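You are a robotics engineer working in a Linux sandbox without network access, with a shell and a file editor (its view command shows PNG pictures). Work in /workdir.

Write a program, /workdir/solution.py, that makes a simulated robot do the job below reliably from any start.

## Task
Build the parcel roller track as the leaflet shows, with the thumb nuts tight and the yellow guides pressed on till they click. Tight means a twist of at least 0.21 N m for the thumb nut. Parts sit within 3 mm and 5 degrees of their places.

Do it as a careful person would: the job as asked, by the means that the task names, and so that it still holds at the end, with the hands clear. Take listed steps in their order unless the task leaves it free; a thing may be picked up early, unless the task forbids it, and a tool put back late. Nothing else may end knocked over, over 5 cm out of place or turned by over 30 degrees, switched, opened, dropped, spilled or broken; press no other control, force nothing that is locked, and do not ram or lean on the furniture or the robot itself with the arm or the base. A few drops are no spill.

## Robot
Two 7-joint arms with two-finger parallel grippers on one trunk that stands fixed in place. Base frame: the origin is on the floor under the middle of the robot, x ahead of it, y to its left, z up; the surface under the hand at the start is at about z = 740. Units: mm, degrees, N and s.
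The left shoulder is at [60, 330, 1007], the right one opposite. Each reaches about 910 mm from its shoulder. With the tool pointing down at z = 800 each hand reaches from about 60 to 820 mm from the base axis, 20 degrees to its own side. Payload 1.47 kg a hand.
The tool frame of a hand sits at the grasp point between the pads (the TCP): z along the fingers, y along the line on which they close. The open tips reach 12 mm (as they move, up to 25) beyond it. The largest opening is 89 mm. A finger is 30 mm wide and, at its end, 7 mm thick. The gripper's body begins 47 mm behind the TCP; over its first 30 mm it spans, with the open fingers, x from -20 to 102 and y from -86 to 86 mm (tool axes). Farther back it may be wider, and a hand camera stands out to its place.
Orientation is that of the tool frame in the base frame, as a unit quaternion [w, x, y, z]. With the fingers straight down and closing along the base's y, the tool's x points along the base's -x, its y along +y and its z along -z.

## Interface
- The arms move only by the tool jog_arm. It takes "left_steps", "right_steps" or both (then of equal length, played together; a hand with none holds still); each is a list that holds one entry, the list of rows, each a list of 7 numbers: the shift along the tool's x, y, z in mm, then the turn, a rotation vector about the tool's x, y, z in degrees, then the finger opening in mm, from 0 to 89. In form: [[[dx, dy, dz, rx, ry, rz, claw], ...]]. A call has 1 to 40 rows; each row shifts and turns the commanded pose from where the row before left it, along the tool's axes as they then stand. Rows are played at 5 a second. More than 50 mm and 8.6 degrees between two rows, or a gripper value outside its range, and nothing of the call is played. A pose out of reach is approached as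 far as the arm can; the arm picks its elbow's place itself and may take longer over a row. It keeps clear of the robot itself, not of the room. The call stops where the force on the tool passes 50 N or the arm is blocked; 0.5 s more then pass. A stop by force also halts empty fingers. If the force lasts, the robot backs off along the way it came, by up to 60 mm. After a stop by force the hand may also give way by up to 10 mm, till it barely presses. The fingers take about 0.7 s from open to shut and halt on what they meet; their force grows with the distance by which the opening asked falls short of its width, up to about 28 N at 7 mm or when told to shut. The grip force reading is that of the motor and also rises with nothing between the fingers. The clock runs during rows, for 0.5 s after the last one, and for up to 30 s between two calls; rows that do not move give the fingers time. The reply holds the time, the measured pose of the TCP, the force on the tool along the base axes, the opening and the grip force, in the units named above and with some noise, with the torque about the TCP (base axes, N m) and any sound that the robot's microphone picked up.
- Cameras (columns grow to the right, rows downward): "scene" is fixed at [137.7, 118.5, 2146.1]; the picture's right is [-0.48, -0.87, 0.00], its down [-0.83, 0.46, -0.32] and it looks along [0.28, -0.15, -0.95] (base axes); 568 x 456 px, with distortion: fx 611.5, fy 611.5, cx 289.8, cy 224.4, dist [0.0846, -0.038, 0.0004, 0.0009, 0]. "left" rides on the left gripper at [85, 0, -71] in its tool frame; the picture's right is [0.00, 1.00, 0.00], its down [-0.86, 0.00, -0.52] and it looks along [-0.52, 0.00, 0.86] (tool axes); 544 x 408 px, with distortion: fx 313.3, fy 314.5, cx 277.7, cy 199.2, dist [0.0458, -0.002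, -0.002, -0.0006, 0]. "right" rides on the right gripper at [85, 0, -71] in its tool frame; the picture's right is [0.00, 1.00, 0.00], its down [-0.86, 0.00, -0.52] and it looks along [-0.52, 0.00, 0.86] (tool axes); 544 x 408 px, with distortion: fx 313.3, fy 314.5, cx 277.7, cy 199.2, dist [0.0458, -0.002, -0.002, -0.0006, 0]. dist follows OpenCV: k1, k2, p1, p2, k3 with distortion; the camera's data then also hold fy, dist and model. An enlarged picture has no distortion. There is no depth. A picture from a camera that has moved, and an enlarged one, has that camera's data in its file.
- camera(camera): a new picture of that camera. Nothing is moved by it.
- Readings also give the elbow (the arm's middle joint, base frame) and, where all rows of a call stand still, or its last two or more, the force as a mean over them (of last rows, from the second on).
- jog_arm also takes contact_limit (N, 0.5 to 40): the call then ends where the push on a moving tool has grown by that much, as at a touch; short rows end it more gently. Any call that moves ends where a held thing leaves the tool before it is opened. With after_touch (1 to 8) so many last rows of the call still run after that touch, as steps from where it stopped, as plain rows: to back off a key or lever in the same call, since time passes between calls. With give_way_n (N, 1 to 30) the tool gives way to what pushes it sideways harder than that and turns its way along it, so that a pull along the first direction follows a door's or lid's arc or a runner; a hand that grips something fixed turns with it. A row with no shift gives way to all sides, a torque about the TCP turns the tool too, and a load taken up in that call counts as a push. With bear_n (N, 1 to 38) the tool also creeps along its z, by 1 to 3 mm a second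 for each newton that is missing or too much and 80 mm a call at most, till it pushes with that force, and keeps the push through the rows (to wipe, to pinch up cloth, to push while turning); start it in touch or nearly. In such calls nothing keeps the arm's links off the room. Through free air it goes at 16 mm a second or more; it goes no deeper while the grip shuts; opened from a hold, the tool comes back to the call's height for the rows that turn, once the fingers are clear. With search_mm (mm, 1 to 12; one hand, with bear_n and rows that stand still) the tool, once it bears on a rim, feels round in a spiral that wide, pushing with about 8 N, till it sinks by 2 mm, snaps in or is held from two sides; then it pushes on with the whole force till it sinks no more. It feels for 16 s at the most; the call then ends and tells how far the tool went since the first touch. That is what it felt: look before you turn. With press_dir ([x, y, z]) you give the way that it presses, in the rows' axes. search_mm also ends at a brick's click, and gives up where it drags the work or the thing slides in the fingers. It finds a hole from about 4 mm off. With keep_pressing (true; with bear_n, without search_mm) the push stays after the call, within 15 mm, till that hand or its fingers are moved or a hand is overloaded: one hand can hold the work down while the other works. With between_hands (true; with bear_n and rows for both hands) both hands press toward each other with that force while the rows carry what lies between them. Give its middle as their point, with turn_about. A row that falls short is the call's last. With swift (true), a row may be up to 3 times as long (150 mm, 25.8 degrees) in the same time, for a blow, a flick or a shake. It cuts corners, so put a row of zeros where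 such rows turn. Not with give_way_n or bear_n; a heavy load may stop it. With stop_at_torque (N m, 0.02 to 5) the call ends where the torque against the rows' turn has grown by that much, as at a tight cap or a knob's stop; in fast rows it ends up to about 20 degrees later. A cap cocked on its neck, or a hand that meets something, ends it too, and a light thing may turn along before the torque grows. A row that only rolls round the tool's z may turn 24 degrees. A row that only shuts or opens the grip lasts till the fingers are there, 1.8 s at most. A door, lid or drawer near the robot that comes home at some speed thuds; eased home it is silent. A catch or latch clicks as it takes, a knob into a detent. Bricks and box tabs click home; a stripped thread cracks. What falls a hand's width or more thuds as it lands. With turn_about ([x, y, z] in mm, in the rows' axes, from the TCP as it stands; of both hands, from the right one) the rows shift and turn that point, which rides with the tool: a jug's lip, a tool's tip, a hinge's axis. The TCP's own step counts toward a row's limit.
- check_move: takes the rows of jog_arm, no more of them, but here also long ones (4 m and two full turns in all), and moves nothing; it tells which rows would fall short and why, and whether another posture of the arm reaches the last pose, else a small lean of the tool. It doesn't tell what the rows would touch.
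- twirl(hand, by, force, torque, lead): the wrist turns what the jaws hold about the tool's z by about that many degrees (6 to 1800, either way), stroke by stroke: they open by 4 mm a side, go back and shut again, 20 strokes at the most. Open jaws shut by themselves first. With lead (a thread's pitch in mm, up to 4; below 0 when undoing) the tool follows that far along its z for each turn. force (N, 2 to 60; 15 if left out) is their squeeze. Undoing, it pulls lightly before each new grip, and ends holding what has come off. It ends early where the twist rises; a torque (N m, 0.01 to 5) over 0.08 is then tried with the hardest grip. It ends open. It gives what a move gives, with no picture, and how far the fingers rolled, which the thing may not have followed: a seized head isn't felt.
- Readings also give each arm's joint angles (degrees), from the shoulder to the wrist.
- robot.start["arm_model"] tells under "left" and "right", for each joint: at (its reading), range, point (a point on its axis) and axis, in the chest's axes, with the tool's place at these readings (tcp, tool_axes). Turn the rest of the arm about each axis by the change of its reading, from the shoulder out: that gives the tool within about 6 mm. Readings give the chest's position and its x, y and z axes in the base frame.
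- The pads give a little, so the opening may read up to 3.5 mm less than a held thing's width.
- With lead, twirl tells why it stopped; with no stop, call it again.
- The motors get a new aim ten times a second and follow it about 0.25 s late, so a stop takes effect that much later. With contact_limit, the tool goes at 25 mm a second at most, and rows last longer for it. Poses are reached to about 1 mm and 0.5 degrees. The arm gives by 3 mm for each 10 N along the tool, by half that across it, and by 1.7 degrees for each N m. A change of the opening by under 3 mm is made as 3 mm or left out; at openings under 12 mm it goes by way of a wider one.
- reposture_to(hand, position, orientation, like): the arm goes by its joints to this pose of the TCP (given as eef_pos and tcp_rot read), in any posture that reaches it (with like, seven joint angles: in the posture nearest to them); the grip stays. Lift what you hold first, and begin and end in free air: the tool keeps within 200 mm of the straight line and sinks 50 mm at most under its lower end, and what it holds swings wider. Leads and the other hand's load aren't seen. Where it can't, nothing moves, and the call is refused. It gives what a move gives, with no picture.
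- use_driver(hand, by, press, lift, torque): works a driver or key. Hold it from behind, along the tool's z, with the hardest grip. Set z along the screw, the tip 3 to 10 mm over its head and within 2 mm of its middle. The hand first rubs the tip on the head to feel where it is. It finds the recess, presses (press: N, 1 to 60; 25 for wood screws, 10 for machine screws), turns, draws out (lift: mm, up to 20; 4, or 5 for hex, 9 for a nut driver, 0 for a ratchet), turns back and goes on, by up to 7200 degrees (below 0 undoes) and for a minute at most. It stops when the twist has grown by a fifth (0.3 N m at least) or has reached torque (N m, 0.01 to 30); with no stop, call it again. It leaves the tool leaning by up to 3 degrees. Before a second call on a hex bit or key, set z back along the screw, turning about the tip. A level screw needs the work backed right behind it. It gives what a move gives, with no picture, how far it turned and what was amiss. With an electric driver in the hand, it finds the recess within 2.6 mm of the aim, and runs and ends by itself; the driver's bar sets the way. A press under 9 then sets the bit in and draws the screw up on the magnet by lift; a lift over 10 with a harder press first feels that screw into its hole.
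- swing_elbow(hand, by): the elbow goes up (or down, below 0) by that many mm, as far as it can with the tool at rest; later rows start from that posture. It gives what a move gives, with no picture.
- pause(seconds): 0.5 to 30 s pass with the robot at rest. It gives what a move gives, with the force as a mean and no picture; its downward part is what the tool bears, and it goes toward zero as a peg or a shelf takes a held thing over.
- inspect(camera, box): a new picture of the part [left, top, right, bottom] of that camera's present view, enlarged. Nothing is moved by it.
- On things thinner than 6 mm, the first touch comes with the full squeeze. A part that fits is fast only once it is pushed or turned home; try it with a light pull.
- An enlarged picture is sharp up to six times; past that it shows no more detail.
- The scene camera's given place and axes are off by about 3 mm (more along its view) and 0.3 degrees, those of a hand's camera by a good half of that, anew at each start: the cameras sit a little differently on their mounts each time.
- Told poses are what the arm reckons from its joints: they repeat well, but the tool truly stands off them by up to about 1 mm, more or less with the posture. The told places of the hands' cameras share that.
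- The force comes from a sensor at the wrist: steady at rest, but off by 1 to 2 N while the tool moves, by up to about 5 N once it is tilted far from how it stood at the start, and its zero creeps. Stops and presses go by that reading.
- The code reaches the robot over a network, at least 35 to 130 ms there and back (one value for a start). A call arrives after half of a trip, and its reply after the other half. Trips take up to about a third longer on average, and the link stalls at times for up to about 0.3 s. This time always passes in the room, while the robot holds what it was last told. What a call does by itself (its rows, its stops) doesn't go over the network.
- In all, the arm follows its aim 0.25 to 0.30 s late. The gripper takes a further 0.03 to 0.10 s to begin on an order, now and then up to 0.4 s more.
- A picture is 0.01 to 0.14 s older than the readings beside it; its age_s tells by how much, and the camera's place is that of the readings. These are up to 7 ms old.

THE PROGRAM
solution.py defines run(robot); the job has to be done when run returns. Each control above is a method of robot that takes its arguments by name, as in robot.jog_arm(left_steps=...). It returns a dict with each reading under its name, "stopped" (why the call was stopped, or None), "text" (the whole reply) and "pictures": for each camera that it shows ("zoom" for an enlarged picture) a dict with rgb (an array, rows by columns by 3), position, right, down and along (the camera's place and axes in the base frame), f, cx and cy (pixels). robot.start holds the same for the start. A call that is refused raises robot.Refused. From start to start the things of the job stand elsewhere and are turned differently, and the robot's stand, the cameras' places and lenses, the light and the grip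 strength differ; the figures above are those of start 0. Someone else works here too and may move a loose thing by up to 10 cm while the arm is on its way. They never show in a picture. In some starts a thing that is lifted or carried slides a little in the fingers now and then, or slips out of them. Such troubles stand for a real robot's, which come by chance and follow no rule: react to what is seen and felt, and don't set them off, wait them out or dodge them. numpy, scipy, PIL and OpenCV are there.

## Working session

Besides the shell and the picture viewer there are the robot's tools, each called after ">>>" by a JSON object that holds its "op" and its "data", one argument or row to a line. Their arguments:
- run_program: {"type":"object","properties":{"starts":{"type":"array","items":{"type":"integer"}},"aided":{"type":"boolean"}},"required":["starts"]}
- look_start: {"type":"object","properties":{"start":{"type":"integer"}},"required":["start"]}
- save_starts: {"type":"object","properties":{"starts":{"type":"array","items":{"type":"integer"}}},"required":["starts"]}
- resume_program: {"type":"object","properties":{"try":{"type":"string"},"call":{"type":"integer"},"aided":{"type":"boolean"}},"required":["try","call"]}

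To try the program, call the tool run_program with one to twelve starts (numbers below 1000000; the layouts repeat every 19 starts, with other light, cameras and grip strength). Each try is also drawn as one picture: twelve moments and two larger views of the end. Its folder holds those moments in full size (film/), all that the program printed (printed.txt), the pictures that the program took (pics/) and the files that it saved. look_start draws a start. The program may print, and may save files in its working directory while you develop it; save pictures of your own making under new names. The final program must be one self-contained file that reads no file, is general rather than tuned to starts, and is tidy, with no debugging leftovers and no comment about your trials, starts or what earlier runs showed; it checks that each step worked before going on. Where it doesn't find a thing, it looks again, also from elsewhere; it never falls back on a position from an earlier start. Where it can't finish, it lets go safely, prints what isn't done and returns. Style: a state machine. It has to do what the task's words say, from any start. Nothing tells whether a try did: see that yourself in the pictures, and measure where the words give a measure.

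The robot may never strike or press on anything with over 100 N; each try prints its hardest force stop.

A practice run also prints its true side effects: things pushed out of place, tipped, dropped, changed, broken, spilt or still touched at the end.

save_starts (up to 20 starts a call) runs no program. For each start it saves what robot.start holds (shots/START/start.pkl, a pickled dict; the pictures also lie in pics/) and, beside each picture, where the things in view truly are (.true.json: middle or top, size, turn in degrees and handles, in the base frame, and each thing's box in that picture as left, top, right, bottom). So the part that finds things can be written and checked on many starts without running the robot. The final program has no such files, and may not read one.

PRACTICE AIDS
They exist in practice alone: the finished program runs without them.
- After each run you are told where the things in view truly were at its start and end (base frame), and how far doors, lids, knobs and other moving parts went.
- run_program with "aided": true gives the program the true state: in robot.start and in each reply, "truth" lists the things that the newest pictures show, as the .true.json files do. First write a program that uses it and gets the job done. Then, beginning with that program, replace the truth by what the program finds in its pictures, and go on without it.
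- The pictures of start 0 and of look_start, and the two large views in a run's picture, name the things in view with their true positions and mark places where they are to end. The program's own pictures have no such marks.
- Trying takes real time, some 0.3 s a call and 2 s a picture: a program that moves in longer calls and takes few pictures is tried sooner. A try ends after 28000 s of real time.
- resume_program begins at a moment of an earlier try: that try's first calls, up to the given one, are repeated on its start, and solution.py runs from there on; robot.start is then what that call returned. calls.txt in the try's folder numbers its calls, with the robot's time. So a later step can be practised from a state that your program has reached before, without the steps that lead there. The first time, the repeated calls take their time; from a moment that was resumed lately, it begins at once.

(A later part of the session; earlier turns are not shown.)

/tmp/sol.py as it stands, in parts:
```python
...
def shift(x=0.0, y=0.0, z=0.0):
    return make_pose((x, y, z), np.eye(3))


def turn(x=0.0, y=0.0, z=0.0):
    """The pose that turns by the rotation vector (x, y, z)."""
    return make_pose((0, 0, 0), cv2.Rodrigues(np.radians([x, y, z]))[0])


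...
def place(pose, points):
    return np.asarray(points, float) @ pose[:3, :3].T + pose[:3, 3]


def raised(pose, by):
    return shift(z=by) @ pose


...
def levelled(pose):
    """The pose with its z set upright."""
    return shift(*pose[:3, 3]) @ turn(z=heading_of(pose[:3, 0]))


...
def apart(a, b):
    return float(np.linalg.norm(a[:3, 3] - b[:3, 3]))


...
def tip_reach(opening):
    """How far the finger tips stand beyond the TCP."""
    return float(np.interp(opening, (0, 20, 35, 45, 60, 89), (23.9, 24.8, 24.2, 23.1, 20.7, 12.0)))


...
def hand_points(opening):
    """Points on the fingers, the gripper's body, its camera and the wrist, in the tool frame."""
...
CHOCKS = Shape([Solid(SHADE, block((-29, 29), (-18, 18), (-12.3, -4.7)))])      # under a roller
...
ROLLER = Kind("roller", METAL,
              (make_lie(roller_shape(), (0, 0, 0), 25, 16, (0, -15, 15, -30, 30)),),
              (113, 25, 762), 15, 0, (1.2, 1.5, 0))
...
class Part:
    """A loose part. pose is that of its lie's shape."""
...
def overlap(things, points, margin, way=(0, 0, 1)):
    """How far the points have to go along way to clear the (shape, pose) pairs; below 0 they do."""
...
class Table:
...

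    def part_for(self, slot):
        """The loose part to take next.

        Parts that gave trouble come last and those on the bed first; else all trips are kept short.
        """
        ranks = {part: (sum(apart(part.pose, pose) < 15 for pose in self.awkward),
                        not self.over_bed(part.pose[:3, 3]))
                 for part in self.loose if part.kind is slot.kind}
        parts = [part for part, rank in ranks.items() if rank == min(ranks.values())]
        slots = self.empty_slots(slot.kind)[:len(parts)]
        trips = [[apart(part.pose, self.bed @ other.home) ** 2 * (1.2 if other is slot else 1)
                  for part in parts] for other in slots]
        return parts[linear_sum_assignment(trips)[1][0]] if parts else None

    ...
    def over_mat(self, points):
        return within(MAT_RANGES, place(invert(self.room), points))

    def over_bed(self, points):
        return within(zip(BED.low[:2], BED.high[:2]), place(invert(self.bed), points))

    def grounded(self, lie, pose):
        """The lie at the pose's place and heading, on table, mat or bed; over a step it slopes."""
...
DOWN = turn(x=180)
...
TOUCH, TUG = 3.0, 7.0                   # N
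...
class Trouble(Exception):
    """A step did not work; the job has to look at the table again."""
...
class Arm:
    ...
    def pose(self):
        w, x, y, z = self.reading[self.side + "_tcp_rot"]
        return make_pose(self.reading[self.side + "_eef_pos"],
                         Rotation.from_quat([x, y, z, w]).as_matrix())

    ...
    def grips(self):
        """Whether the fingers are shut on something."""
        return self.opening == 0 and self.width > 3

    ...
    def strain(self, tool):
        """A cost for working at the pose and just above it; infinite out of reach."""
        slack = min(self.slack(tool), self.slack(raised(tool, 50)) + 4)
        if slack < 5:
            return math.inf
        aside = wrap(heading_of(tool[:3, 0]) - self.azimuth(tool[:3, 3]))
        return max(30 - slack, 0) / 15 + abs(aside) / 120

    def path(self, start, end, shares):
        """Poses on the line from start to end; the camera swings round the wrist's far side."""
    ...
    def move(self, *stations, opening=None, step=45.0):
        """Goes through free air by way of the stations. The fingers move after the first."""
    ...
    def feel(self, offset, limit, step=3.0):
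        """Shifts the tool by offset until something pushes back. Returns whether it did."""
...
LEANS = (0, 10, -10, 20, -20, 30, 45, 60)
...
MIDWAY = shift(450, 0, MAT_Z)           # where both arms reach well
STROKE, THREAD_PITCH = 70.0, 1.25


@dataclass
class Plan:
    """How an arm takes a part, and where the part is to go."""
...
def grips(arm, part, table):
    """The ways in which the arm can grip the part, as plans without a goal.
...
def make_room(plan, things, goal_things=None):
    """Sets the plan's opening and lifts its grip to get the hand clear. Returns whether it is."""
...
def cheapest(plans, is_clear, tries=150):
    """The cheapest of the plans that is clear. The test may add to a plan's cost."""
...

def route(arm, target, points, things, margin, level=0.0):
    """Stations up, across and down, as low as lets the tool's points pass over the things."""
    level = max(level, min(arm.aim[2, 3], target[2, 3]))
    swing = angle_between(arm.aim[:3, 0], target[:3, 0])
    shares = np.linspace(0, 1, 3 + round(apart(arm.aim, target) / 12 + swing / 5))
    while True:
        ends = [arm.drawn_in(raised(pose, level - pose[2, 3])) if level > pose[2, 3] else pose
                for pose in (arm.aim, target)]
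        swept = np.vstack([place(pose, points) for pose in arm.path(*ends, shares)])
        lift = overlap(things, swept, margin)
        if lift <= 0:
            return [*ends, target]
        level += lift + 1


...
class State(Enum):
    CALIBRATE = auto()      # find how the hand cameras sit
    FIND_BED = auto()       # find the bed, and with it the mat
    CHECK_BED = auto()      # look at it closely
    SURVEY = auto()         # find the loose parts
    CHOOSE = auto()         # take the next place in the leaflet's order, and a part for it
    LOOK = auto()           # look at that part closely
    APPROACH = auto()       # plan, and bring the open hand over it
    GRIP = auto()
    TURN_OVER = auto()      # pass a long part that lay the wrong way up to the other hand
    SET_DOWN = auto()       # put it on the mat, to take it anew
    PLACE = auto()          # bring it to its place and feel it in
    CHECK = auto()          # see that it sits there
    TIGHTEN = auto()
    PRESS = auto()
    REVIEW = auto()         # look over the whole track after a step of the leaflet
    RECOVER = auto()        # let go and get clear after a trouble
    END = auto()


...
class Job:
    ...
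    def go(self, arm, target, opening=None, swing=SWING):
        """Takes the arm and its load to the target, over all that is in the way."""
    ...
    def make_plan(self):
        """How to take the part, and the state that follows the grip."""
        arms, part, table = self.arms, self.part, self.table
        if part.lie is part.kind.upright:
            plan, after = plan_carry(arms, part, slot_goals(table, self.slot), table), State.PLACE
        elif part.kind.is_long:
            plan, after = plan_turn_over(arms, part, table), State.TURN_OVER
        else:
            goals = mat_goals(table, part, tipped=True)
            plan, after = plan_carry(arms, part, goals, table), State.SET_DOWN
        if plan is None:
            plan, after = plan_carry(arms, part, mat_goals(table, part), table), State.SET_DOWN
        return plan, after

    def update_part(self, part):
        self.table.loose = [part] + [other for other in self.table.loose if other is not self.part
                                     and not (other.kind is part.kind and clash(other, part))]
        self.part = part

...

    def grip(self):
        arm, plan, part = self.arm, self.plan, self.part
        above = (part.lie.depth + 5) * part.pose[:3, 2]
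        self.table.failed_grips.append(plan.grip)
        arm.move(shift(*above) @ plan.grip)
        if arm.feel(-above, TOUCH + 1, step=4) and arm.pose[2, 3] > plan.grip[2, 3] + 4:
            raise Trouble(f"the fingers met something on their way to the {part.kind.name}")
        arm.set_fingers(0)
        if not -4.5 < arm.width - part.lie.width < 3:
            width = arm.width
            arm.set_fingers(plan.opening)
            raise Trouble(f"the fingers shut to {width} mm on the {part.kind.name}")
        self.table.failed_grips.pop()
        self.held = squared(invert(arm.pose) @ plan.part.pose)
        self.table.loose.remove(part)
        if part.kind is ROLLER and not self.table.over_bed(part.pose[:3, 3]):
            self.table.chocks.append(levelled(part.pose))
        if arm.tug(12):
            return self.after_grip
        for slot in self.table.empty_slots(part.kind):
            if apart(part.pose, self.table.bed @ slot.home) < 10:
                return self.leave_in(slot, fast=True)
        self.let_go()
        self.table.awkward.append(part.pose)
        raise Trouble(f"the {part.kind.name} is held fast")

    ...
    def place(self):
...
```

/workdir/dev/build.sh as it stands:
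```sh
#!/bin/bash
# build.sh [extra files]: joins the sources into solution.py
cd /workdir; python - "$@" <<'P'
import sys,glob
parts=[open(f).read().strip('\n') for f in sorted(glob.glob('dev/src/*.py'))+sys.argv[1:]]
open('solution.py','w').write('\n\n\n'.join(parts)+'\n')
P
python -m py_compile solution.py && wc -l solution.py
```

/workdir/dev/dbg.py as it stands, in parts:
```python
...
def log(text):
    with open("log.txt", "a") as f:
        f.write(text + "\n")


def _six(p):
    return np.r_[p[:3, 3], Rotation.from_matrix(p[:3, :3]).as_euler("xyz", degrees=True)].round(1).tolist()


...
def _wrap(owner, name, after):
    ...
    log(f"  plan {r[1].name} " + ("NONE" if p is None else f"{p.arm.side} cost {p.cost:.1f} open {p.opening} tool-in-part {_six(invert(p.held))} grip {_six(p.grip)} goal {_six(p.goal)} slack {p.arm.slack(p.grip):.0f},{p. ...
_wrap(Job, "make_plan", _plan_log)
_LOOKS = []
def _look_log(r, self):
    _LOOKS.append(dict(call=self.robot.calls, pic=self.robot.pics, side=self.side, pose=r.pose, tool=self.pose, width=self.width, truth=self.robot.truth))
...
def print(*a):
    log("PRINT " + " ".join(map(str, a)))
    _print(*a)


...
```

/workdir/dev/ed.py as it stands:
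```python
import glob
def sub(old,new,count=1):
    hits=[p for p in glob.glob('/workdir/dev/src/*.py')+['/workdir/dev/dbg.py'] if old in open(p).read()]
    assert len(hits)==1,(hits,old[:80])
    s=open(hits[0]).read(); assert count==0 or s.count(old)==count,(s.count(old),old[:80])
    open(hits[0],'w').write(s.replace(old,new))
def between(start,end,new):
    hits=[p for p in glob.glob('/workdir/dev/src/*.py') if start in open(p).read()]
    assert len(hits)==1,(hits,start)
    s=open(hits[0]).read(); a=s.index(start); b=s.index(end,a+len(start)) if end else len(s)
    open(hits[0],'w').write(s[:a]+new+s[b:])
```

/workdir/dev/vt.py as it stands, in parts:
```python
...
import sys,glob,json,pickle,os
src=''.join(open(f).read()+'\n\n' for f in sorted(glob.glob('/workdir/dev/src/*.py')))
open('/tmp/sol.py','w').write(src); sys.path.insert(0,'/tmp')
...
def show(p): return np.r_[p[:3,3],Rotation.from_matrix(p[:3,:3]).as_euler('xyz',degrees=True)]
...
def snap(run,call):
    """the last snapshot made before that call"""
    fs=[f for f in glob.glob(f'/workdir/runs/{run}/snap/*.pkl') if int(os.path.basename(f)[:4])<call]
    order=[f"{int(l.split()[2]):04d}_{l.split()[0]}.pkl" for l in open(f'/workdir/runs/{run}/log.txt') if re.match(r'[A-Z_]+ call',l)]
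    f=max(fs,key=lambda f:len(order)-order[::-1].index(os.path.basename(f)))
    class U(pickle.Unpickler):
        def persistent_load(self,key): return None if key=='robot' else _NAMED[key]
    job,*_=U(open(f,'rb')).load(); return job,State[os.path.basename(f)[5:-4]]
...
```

View /workdir/view/a.png

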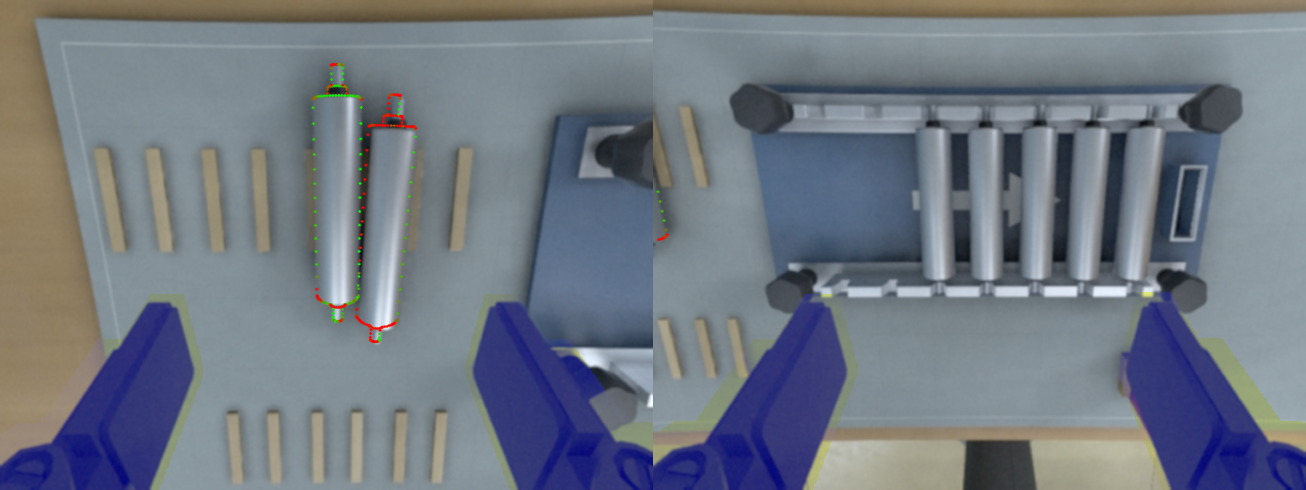

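```bash
cd /workdir/dev && cat > /tmp/e.py <<'E'
import sys; sys.path.insert(0,'/workdir/dev')
from ed import *
sub('''def route(arm, target,''','''def way_out(arms, part, direction, table):
    """How far a part has to slide in this direction for a hand to get at it, or None."""
    shape, things = part.lie.shape, table.things(but=part)
    walls = [thing for thing in things if thing[0] is not CHOCKS]
    keel = np.outer(np.linspace(-1, 1, 60), (shape.high[0], 0, 0)) + (0, 0, shape.low[2] + 6)
    for distance in range(20, 260, 20):
        slid, beyond = (shift(*direction * by) @ part.pose for by in (distance, distance + OVERRUN))
        if overlap(walls, place(beyond, keel), 3.0) > 0 or not table.over_mat(beyond[:3, 3]):
            break
        plans = [plan for arm in arms for plan in grips(arm, replace(part, pose=slid), table)]
        if cheapest(plans, lambda plan: make_room(plan, things), tries=40):
            return distance + OVERRUN
    return None


def plan_nudge(arms, part, table):
    """How shut fingers can push a hemmed-in part free along its length, from the plan's grip on."""
    lie, plans = part.lie, []
    for way in (0, 180):
        behind = (levelled(part.pose) @ turn(z=way)
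                  @ shift(lie.shape.low[0] - RUN_UP, 0, lie.shape.high[2] - lie.depth))
        distance = way_out(arms, part, behind[:3, 0], table)
        for arm, flip, lean in itertools.product(arms, range(0, 360, 90), LEANS[:-2]):
            start = behind @ turn(z=flip) @ DOWN @ turn(y=lean) @ shift(z=-tip_reach(0))
            if distance:
                slide = shift(*distance * behind[:3, 0])
                cost = (arm.strain(start) + arm.strain(slide @ start) + distance / 50
                        + abs(lean) / 10 + 0.5 * arm.parked)
                plans.append(Plan(arm, part, start, slide @ part.pose, cost))

    def is_clear(plan):
        hand, slide = place(plan.grip, hand_points(0)), plan.goal[:3, 3] - part.pose[:3, 3]
        swept = np.vstack([hand + share * slide for share in np.linspace(0, 1.1, 16)])
        lift = max(overlap(table.things(but=part), swept, 1.0), 0.0)
        plan.grip = raised(plan.grip, lift)
        return lift < lie.depth - 8 and overlap([(lie.shape, part.pose)], hand, 2.0) < lift

    return cheapest([plan for plan in plans if plan.cost < math.inf], is_clear)


def route(arm, target,''')
sub('''STROKE, THREAD_PITCH = 70.0, 1.25
''','''STROKE, THREAD_PITCH = 70.0, 1.25
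RUN_UP, OVERRUN = 25.0, 25.0            # of a push: before the part's end, and past where it is free
''')
sub('''    GRIP = auto()
''','''    NUDGE = auto()          # push a part that is hemmed in to where it can be gripped
    GRIP = auto()
''')
sub('''        if plan is None:
            self.table.awkward.append(part.pose)
            raise Trouble(f"no hand can get at the {part.kind.name}")
''','''        if plan is None:
            return State.NUDGE
''')
sub('''    def grip(self):
''','''    def nudge(self):
        part, table = self.part, self.table
        plan = plan_nudge(self.arms, part, table) if table.mishaps(part) else None
        table.awkward.append(part.pose)
        if plan is None:
            raise Trouble(f"no hand can get at the {part.kind.name}")
        arm, slide, above = plan.arm, plan.goal[:3, 3] - part.pose[:3, 3], part.lie.depth + 15
        ahead = slide / np.linalg.norm(slide)
        self.go(arm, raised(plan.grip, above), 0)
        if arm.feel((0, 0, -above), TOUCH + 1, step=4):
            raise Trouble(f"the fingers met something behind the {part.kind.name}")
        arm.feel(slide + 10 * ahead, TUG, step=5)
        gone = max((arm.aim[:3, 3] - plan.grip[:3, 3]) @ ahead - 10, 0.0)
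        self.update_part(replace(part, pose=shift(*gone * ahead) @ part.pose))
        clear = shift(*-6 * ahead) @ arm.aim
        arm.move(clear, raised(clear, above + 20))
        return State.CHOOSE

    def grip(self):
''')
sub('''        ranks = {part: (sum(apart(part.pose, pose) < 15 for pose in self.awkward),
                        not self.over_bed(part.pose[:3, 3]))
''','''        ranks = {part: (self.mishaps(part), not self.over_bed(part.pose[:3, 3]))
''')
sub('''    def part_for(self, slot):
''','''    def mishaps(self, part):
        """How often the part has given trouble where it now lies."""
        return sum(apart(part.pose, pose) < 15 for pose in self.awkward)

    def part_for(self, slot):
''')
sub('''_wrap(Job, "make_plan", _plan_log)
''','''_wrap(Job, "make_plan", _plan_log)
_wrap(globals(), "plan_nudge", lambda p, *a: log("  nudge " + ("NONE" if p is None else f"{p.arm.side} cost {p.cost:.1f} start {_six(p.grip)} part {_six(p.part.pose)} goal {_six(p.goal)}")))
''')
E
python /tmp/e.py; awk 'length>100{print FILENAME": "FNR}' src/*.py; cat > /tmp/q.py <<'E'
import sys,time; sys.path.insert(0,'/workdir/dev')
from vt import *
run='046_start495'
job,st=snap(run,1112); t=job.table
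for p in [p for p in t.loose if p.kind is ROLLER]:
    t0=time.time(); print(show(p.pose),[way_out(job.arms,p,s*p.pose[:3,0],t) for s in (1,-1)],time.time()-t0)
    pl=plan_nudge(job.arms,p,t); print(time.time()-t0, pl and (pl.arm.side,show(pl.grip),show(pl.goal),pl.cost))
E
python /tmp/q.py; grep -n "^APPROACH\|^LOOK" ../runs/046_start495/log.txt | sed -n '30,40p'
```

```text
src/50_plan.py: 9
[773.66 327.71 761.55  -0.     0.     0.19] [None, 85.0] 2.3451972007751465
4.33191704750061 ('left', array([857.71, 327.98, 786.05, 180.  , -30.  ,   0.19]), array([688.66, 327.43, 761.55,  -0.  ,   0.  ,   0.19]), 4.748172908751952)
[759.55 301.24 761.55  -0.    -0.    -2.61] [None, 65.0] 1.613105297088623
3.234476327896118 ('left', array([843.51, 297.4 , 786.05, 180.  , -30.  ,  -2.61]), array([694.61, 304.2 , 761.55,  -0.  ,  -0.  ,  -2.61]), 4.304269031990455)
894:APPROACH call 726 t=1220 cpu=143 slot 12 roller
923:LOOK call 758 t=1252 cpu=153 slot 12 roller
929:APPROACH call 761 t=1265 cpu=157 slot 12 roller
958:LOOK call 793 t=1297 cpu=170 slot 12 roller
964:APPROACH call 796 t=1314 cpu=176 slot 12 roller
993:LOOK call 828 t=1350 cpu=191 slot 12 roller
999:APPROACH call 831 t=1367 cpu=197 slot 12 roller
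1028:LOOK call 863 t=1401 cpu=213 slot 12 roller
1034:APPROACH call 866 t=1418 cpu=218 slot 12 roller
1063:LOOK call 898 t=1452 cpu=234 slot 12 roller
1069:APPROACH call 901 t=1468 cpu=239 slot 12 roller
```

```bash
cd /workdir && sed -i 's/RUN_UP, OVERRUN = 25.0, 25.0            # of a push: before the part.s end, and past where it is free/RUN_UP, OVERRUN = 25.0, 25.0            # of a push: before the part, and past where it is free/' dev/src/50_plan.py && awk 'length>100{print FILENAME": "FNR}' dev/src/*.py; ls runs/046_start495/snap | grep 0726; echo '{"troubles":12,"clock":3500,"resume":"/workdir/runs/046_start495/snap/0726_APPROACH.pkl"}' > dev/conf.json; dev/build.sh dev/dbg.py; grep -v "^   #\|^  found\|^  track\|^  held\|^  laid" runs/046_start590/log.txt | awk '/slot 7 roller/{f=1} f' | grep "PRINT\|closely\|SET_DOWN" | cut -c1-150 | head -40
```

```text
0726_APPROACH.pkl
0726_RECOVER.pkl
2386 solution.py
  closely roller lie 0 match 0.41/76 [772.8, 269.7, 761.5, 0.0, -0.0, 0.3] from [772.8, 269.7, 761.5, 0.0, -0.0, 0.3]
  closely roller lie 0 match 0.40/161 [772.7, 270.1, 761.5, 0.0, -0.0, 0.2] from [772.7, 270.4, 761.5, 0.0, -0.0, 0.2]
PRINT Trouble in PLACE: the left arm stopped: stopped in row 6 (left hand): the held thing left the tool; the commanded pose is now the measured one
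  closely roller lie 0 match 0.42/75 [772.6, 270.1, 761.5, -0.0, 0.0, 0.4] from [772.6, 270.1, 761.5, -0.0, 0.0, 0.4]
  closely roller lie 0 match 0.42/160 [772.7, 270.1, 761.5, 0.0, -0.0, 0.4] from [772.8, 270.0, 761.5, 0.0, -0.0, 0.4]
  closely roller lie 0 match 0.42/75 [596.8, 269.7, 761.5, -0.0, 0.0, 0.4] from [596.8, 269.7, 761.5, -0.0, 0.0, 0.4]
  closely roller lie 0 match 0.43/160 [596.8, 269.9, 761.5, 0.0, -0.0, 0.4] from [596.9, 270.1, 761.5, 0.0, 0.0, 0.4]
  closely roller lie 0 match 0.40/75 [772.7, 328.1, 761.5, 0.0, -0.0, 0.3] from [772.7, 328.1, 761.5, 0.0, -0.0, 0.3]
  closely roller lie 0 match 0.40/155 [772.8, 328.1, 761.5, 0.0, -0.0, 0.3] from [772.8, 328.0, 761.5, 0.0, -0.0, 0.3]
PRINT Trouble in PLACE: the left arm stopped: stopped in row 5 (left hand): the held thing left the tool; the commanded pose is now the measured one
  closely roller lie 0 match 0.39/75 [761.5, 296.6, 761.5, 0.0, -0.0, 0.4] from [761.5, 296.6, 761.5, 0.0, -0.0, 0.4]
  closely roller lie 0 match 0.38/155 [761.8, 296.7, 761.6, 0.0, 0.0, 0.4] from [762.0, 296.9, 761.6, 0.0, 0.0, 0.4]
  closely roller lie 0 match 0.41/75 [597.0, 327.8, 761.5, -0.0, 0.0, 0.5] from [597.0, 327.8, 761.5, -0.0, 0.0, 0.5]
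  closely roller lie 0 match 0.42/161 [596.9, 327.8, 761.5, -0.0, 0.0, 0.4] from [596.9, 327.9, 761.5, -0.0, 0.0, 0.1]
  closely roller lie 0 match 0.44/76 [772.6, 386.0, 761.5, 0.0, -0.0, 0.2] from [772.6, 386.0, 761.5, 0.0, -0.0, 0.2]
  closely roller lie 0 match 0.40/159 [772.6, 386.1, 761.5, 0.0, 0.0, 0.2] from [772.8, 386.3, 761.5, -0.0, 0.0, 0.2]
  closely roller lie 0 match 0.43/75 [596.9, 385.8, 761.5, 0.0, 0.0, 0.3] from [596.9, 385.8, 761.5, 0.0, 0.0, 0.3]
  closely roller lie 0 match 0.43/135 [597.1, 386.0, 761.5, 0.0, 0.0, 0.1] from [597.3, 386.1, 761.6, 0.0, 0.0, -0.0]
PRINT Trouble in PLACE: the left arm stopped: stopped in row 13 (left hand): the held thing left the tool; the commanded pose is now the measured one
  closely roller lie 0 match 0.48/76 [657.0, 272.3, 761.5, -0.0, -0.0, 3.4] from [657.0, 272.3, 761.5, -0.0, -0.0, 3.4]
  closely roller lie 0 match 0.51/124 [656.9, 272.5, 761.6, 0.0, 0.0, 3.3] from [656.7, 272.6, 761.5, -0.0, -0.0, 3.3]
PRINT Trouble in GRIP: the fingers shut to 6.1 mm on the roller
  closely roller lie 0 match 0.43/76 [705.1, 270.5, 761.5, 0.0, 0.0, 0.6] from [705.1, 270.5, 761.5, 0.0, 0.0, 0.6]
  closely roller lie 0 match 0.44/124 [705.0, 270.5, 761.6, 0.0, 0.0, 0.5] from [704.7, 270.6, 761.5, 0.0, -0.0, 0.5]
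  closely roller lie 0 match 0.37/76 [772.8, 444.1, 761.5, 0.0, -0.0, 0.2] from [772.8, 444.1, 761.5, 0.0, -0.0, 0.1]
  closely roller lie 0 match 0.36/159 [772.8, 444.2, 761.6, 0.0, 0.0, 0.4] from [772.8, 444.3, 761.6, 0.0, 0.0, 0.4]
PRINT Trouble in PLACE: the left arm stopped: stopped in row 9 (left hand): the held thing left the tool; the commanded pose is now the measured one
  closely roller lie 0 match 0.54/76 [767.1, 493.7, 752.5, 0.0, -0.0, -1.8] from [767.1, 493.7, 752.5, 0.0, -0.0, -1.8]
  closely roller lie 0 match 0.52/158 [767.0, 493.7, 752.6, 0.0, 0.0, -1.7] from [767.0, 493.7, 752.5, 0.0, 0.0, -1.6]
  closely side guide lie 0 match 0.82/62 [783.3, -353.7, 759.5, 0.0, 0.0, -0.4] from [783.3, -353.7, 759.5, 0.0, 0.0, -0.4]
  closely side guide lie 0 match 0.65/100 [782.7, -353.3, 759.5, -0.0, -0.0, -0.6] from [782.3, -352.7, 759.5, 0.0, 0.0, -0.3]
  closely side guide lie 0 match 0.77/65 [686.4, -325.5, 759.5, 0.0, 0.0, 0.1] from [686.3, -325.5, 759.5, 0.0, 0.0, 0.1]
  closely side guide lie 0 match 0.69/120 [686.4, -325.3, 759.5, -0.0, 0.0, 0.1] from [686.6, -325.1, 759.5, 0.0, 0.0, 0.0]
  closely end stop lie 0 match 0.58/52 [570.8, -109.5, 780.0, 0.0, -0.0, 0.1] from [570.7, -109.5, 780.0, 0.0, -0.0, 0.1]
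  closely end stop lie 0 match 0.63/114 [570.8, -109.6, 780.0, 0.0, -0.0, -0.0] from [570.9, -109.6, 780.0, 0.0, -0.0, -0.1]
```

>>> {"op": "resume_program", "data": {
  "try": "runs/046_start495",
  "call": 726
}}

```text
start 495: the program ran to its end; ended at 1468 s after 152 calls; force stops 0; side effects: none; picture: runs/047_start495/film.png
truly, at the start (base frame, mm): notched rail middle [685.0, -205.0, 766.0], turned 0.0 degrees; notched rail middle [685.0, -265.0, 766.0], turned 0.0 degrees; steel roller middle [773.0, 270.0, 761.0], turned -90.0 degrees; steel roller middle [597.0, 270.0, 761.0], turned -90.0 degrees; steel roller middle [773.0, 328.0, 761.0], turned -90.0 degrees; steel roller middle [597.0, 328.0, 761.0], turned -90.0 degrees; steel roller middle [773.0, 386.0, 761.0], turned -90.0 degrees; steel roller middle [597.0, 386.0, 761.0], turned -90.0 degrees; steel roller middle [773.0, 444.0, 761.0], turned -90.0 degrees; end stop middle [570.0, -110.0, 780.0], turned -90.0 degrees; side guide middle [685.0, -325.0, 759.0], turned 0.0 degrees; side guide middle [782.0, -353.0, 759.0], turned 180.0 degrees; thumb nut middle [586.0, 34.0, 767.0], turned 4.0 degrees; thumb nut middle [496.0, -87.0, 758.0], turned -170.0 degrees; thumb nut middle [528.0, 48.0, 767.0], turned 173.0 degrees; thumb nut middle [510.0, -17.0, 767.0], turned -161.0 degrees
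truly, at the end (base frame, mm): notched rail middle [800.0, 31.0, 773.0], turned -90.0 degrees; notched rail middle [669.0, 30.0, 773.0], turned 90.0 degrees; steel roller middle [734.0, 106.0, 778.0], turned 90.0 degrees; steel roller middle [735.0, -83.0, 778.0], turned -90.0 degrees; steel roller middle [734.0, 145.0, 778.0], turned -90.0 degrees; steel roller middle [734.0, -45.0, 778.0], turned -90.0 degrees; steel roller middle [735.0, -8.0, 778.0], turned -90.0 degrees; steel roller middle [734.0, 31.0, 778.0], turned -90.0 degrees; steel roller middle [734.0, 69.0, 778.0], turned -90.0 degrees; end stop middle [735.0, -121.0, 787.0], turned -90.0 degrees; side guide middle [669.0, 30.0, 796.0], turned -90.0 degrees; side guide middle [800.0, 31.0, 796.0], turned -90.0 degrees; thumb nut middle [801.0, 182.0, 778.0], turned -24.0 degrees; thumb nut middle [669.0, -122.0, 778.0], turned 159.0 degrees; thumb nut middle [669.0, 182.0, 778.0], turned 156.0 degrees; thumb nut middle [801.0, -122.0, 778.0], turned 164.0 degrees
t=1468 calls=878 pics=256 cpu=22 troubles=3 done=xxxxxxxxxxxxxxxx []
```

```bash
cd /workdir; grep -A13 "^NUDGE" runs/047_start495/log.txt | sed 's/ T=\[[^]]*\]//; s/jog_arm //' | cut -c1-170; cat > /tmp/mc.py <<'E'
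import sys,time; sys.path.insert(0,'/workdir/dev')
from vt import *
run=sys.argv[1]
calls=[int(l.split()[2]) for l in open(f'/workdir/runs/{run}/log.txt') if l.startswith('APPROACH') and 'slot 9 ' in l]
job,st=snap(run,calls[0]+1); t=job.table; base=[p for p in t.loose if p is not job.part]; lie=ROLLER.upright
rol=[p for p in base if p.kind is ROLLER]
cases={'near side':t.bed@shift(-40,-96.5),'far side':t.bed@shift(-60,96.5),'bed end':t.bed@shift(-191.5,0)@turn(z=90),
 'on bed along':t.bed@shift(-70,40),'on bed across':t.bed@shift(-140,0)@turn(z=60),'trough a':rol[0].pose@shift(3,27),'trough b':rol[1].pose@shift(-8,-27),'trough c':rol[2].pose@shift(0,29)}
for name,pose in cases.items():
    p=Part(ROLLER,lie,t.grounded(lie,pose)); t.loose=base+[p]; job.part=p; t0=time.time()
    plan,after=job.make_plan(); n=None if plan else plan_nudge(job.arms,p,t)
    print(run,name,show(p.pose)[[0,1,2,5]].round(),'grip' if plan else ('nudge '+str((n.goal[:2,3]-p.pose[:2,3]).round()) if n else 'NONE'),round(time.time()-t0,1))
E
(timeout 250 python /tmp/mc.py 046_start381 > /tmp/m1 2>&1 &  timeout 250 python /tmp/mc.py 045_start190009 > /tmp/m2 2>&1; wait); cat /tmp/m1 /tmp/m2
```

```text
NUDGE call 726 t=0 cpu=6 slot 12 roller
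  nudge left cost 3.9 start [841.8, 295.6, 778.8, 180.0, -30.0, -2.7] part [757.9, 299.5, 761.6, 0.0, 0.0, -2.7] goal [712.9, 301.6, 761.6, 0.0, 0.0, -2.7]
   #727 t=1226.8 l n=6  p=[842.5, 295.3, 809.4] F=[-0.6, 0.7, 0.2] w=0.0  
   #728 t=1229.1 l n=8 {'contact_limit': 4.0} p=[842.6, 295.9, 778.8] F=[-0.4, 0.9, 0.3] w=0.0  
   #729 t=1232.1 l n=12 {'contact_limit': 7.0} p=[789.0, 298.7, 782.3] F=[2.9, 0.8, 4.4] w=0.0  
   #730 t=1233.9 l n=6  p=[793.3, 297.9, 829.6] F=[-0.3, 0.9, 0.8] w=0.0  
CHOOSE call 730 t=1234 cpu=7 slot 12 roller
LOOK call 730 t=1234 cpu=7 slot 12 roller
  plan PLACE left cost 1.5 open 45 tool-in-part [-30.0, 0.0, 21.1, 180.0, 0.0, 0.0] grip [683.1, 303.0, 782.7, -180.0, 0.0, -2.7] goal [734.5, 105.8, 778.5, 0.0, -0.0, 0.
   #731 t=1235.9 l n=6  p=[688.0, 303.3, 878.2] F=[-0.5, 0.1, -0.5] w=88.7  
   #732 camera left
  closely roller lie 0 match 0.49/75 [711.5, 302.1, 761.5, 0.0, -0.0, -2.6] from [711.5, 302.1, 761.5, 0.0, -0.0, -2.6]
APPROACH call 732 t=1236 cpu=7 slot 12 roller
  plan PLACE left cost 1.5 open 45 tool-in-part [-30.0, -0.0, 21.2, 180.0, 0.0, 0.0] grip [681.5, 303.4, 782.7, -180.0, -0.0, -2.6] goal [734.5, 105.8, 778.5, 0.0, -0.0, 
046_start381 near side [637.  69. 762. -90.] nudge [ -0. 145.] 12.6
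046_start381 far side [830.  90. 762. -90.] NONE 1.8
046_start381 bed end [733. 221. 762.   0.] grip 0.1
046_start381 on bed along [773. 100. 769. -90.] nudge [ -0. 125.] 7.6
046_start381 on bed across [733. 170. 769. -30.] grip 0.2
046_start381 trough a [599. 412. 762.   0.] nudge [-65.  -0.] 6.1
046_start381 trough b [588. 299. 762.   0.] nudge [-65.  -0.] 6.0
046_start381 trough c [772. 414. 762.  -0.] nudge [85. -0.] 5.9
045_start190009 near side [488. -79. 762. -90.] nudge [ -1. 145.] 12.4
045_start190009 far side [681. -58. 762. -90.] nudge [ -1. 125.] 12.4
045_start190009 bed end [584.  73. 762.   0.] grip 0.1
045_start190009 on bed along [624. -48. 769. -90.] nudge [ -1. 125.] 7.5
045_start190009 on bed across [584.  21. 769. -30.] grip 0.1
045_start190009 trough a [450. 263. 762.   0.] nudge [65.  0.] 6.1
045_start190009 trough b [615. 208. 762.  -0.] nudge [-65.   0.] 5.9
045_start190009 trough c [447. 207. 762.   0.] nudge [-85.  -0.] 6.7
```

```bash
cd /workdir && echo '{"troubles":99,"clock":3500}' > dev/conf.json && cp -r dev/src /tmp/src_048 && dev/build.sh && awk 'length>100' solution.py | wc -l; grep -n -i "open(\|pickle\|truth\|log(\|/workdir\|import os\|trial\|start [0-9]\|debug\|TODO" solution.py; grep -n "print(" solution.py; python -m pyflakes solution.py 2>&1 | head; python - <<'E'
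import ast,re
src=open('/workdir/solution.py').read(); tree=ast.parse(src)
names=[n.name for n in ast.walk(tree) if isinstance(n,(ast.FunctionDef,ast.ClassDef))]
names+=[t.id for n in tree.body if isinstance(n,ast.Assign) for x in n.targets for t in ast.walk(x) if isinstance(t,ast.Name)]
print('used once:',[n for n in set(names) if len(re.findall(r'\b'+n+r'\b',src))<2 and n.upper() not in src])
E
md5sum solution.py
```

```text
2204 solution.py
0
394:    red, green, blue = np.moveaxis(np.log(rgb + 3.0), 2, 0)
580:    shares = np.log(shown / amounts.clip(min=1e-6) + 0.05)
597:        trials = np.tile(best, (len(values), 1))
598:        trials[:, pair] = values
599:        turns = Rotation.from_rotvec(trials[:, 3:], degrees=True).as_matrix()
602:            points = (turns @ outline.points.T).transpose(2, 0, 1) + trials[:, :3]
605:        best = trials[scores.argmax()]
1736:        print("Not done: " + "; ".join(left) if left else "The roller track is built.")
1742:            print(f"Trouble in {state.name}: {trouble}")
1870:        print(f"The {slot.kind.name} {why}; it is taken again.")
python3.13: No module named pyflakes
used once: []
65ea49023ab6e14c5529bc5d167e2b94  solution.py
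```

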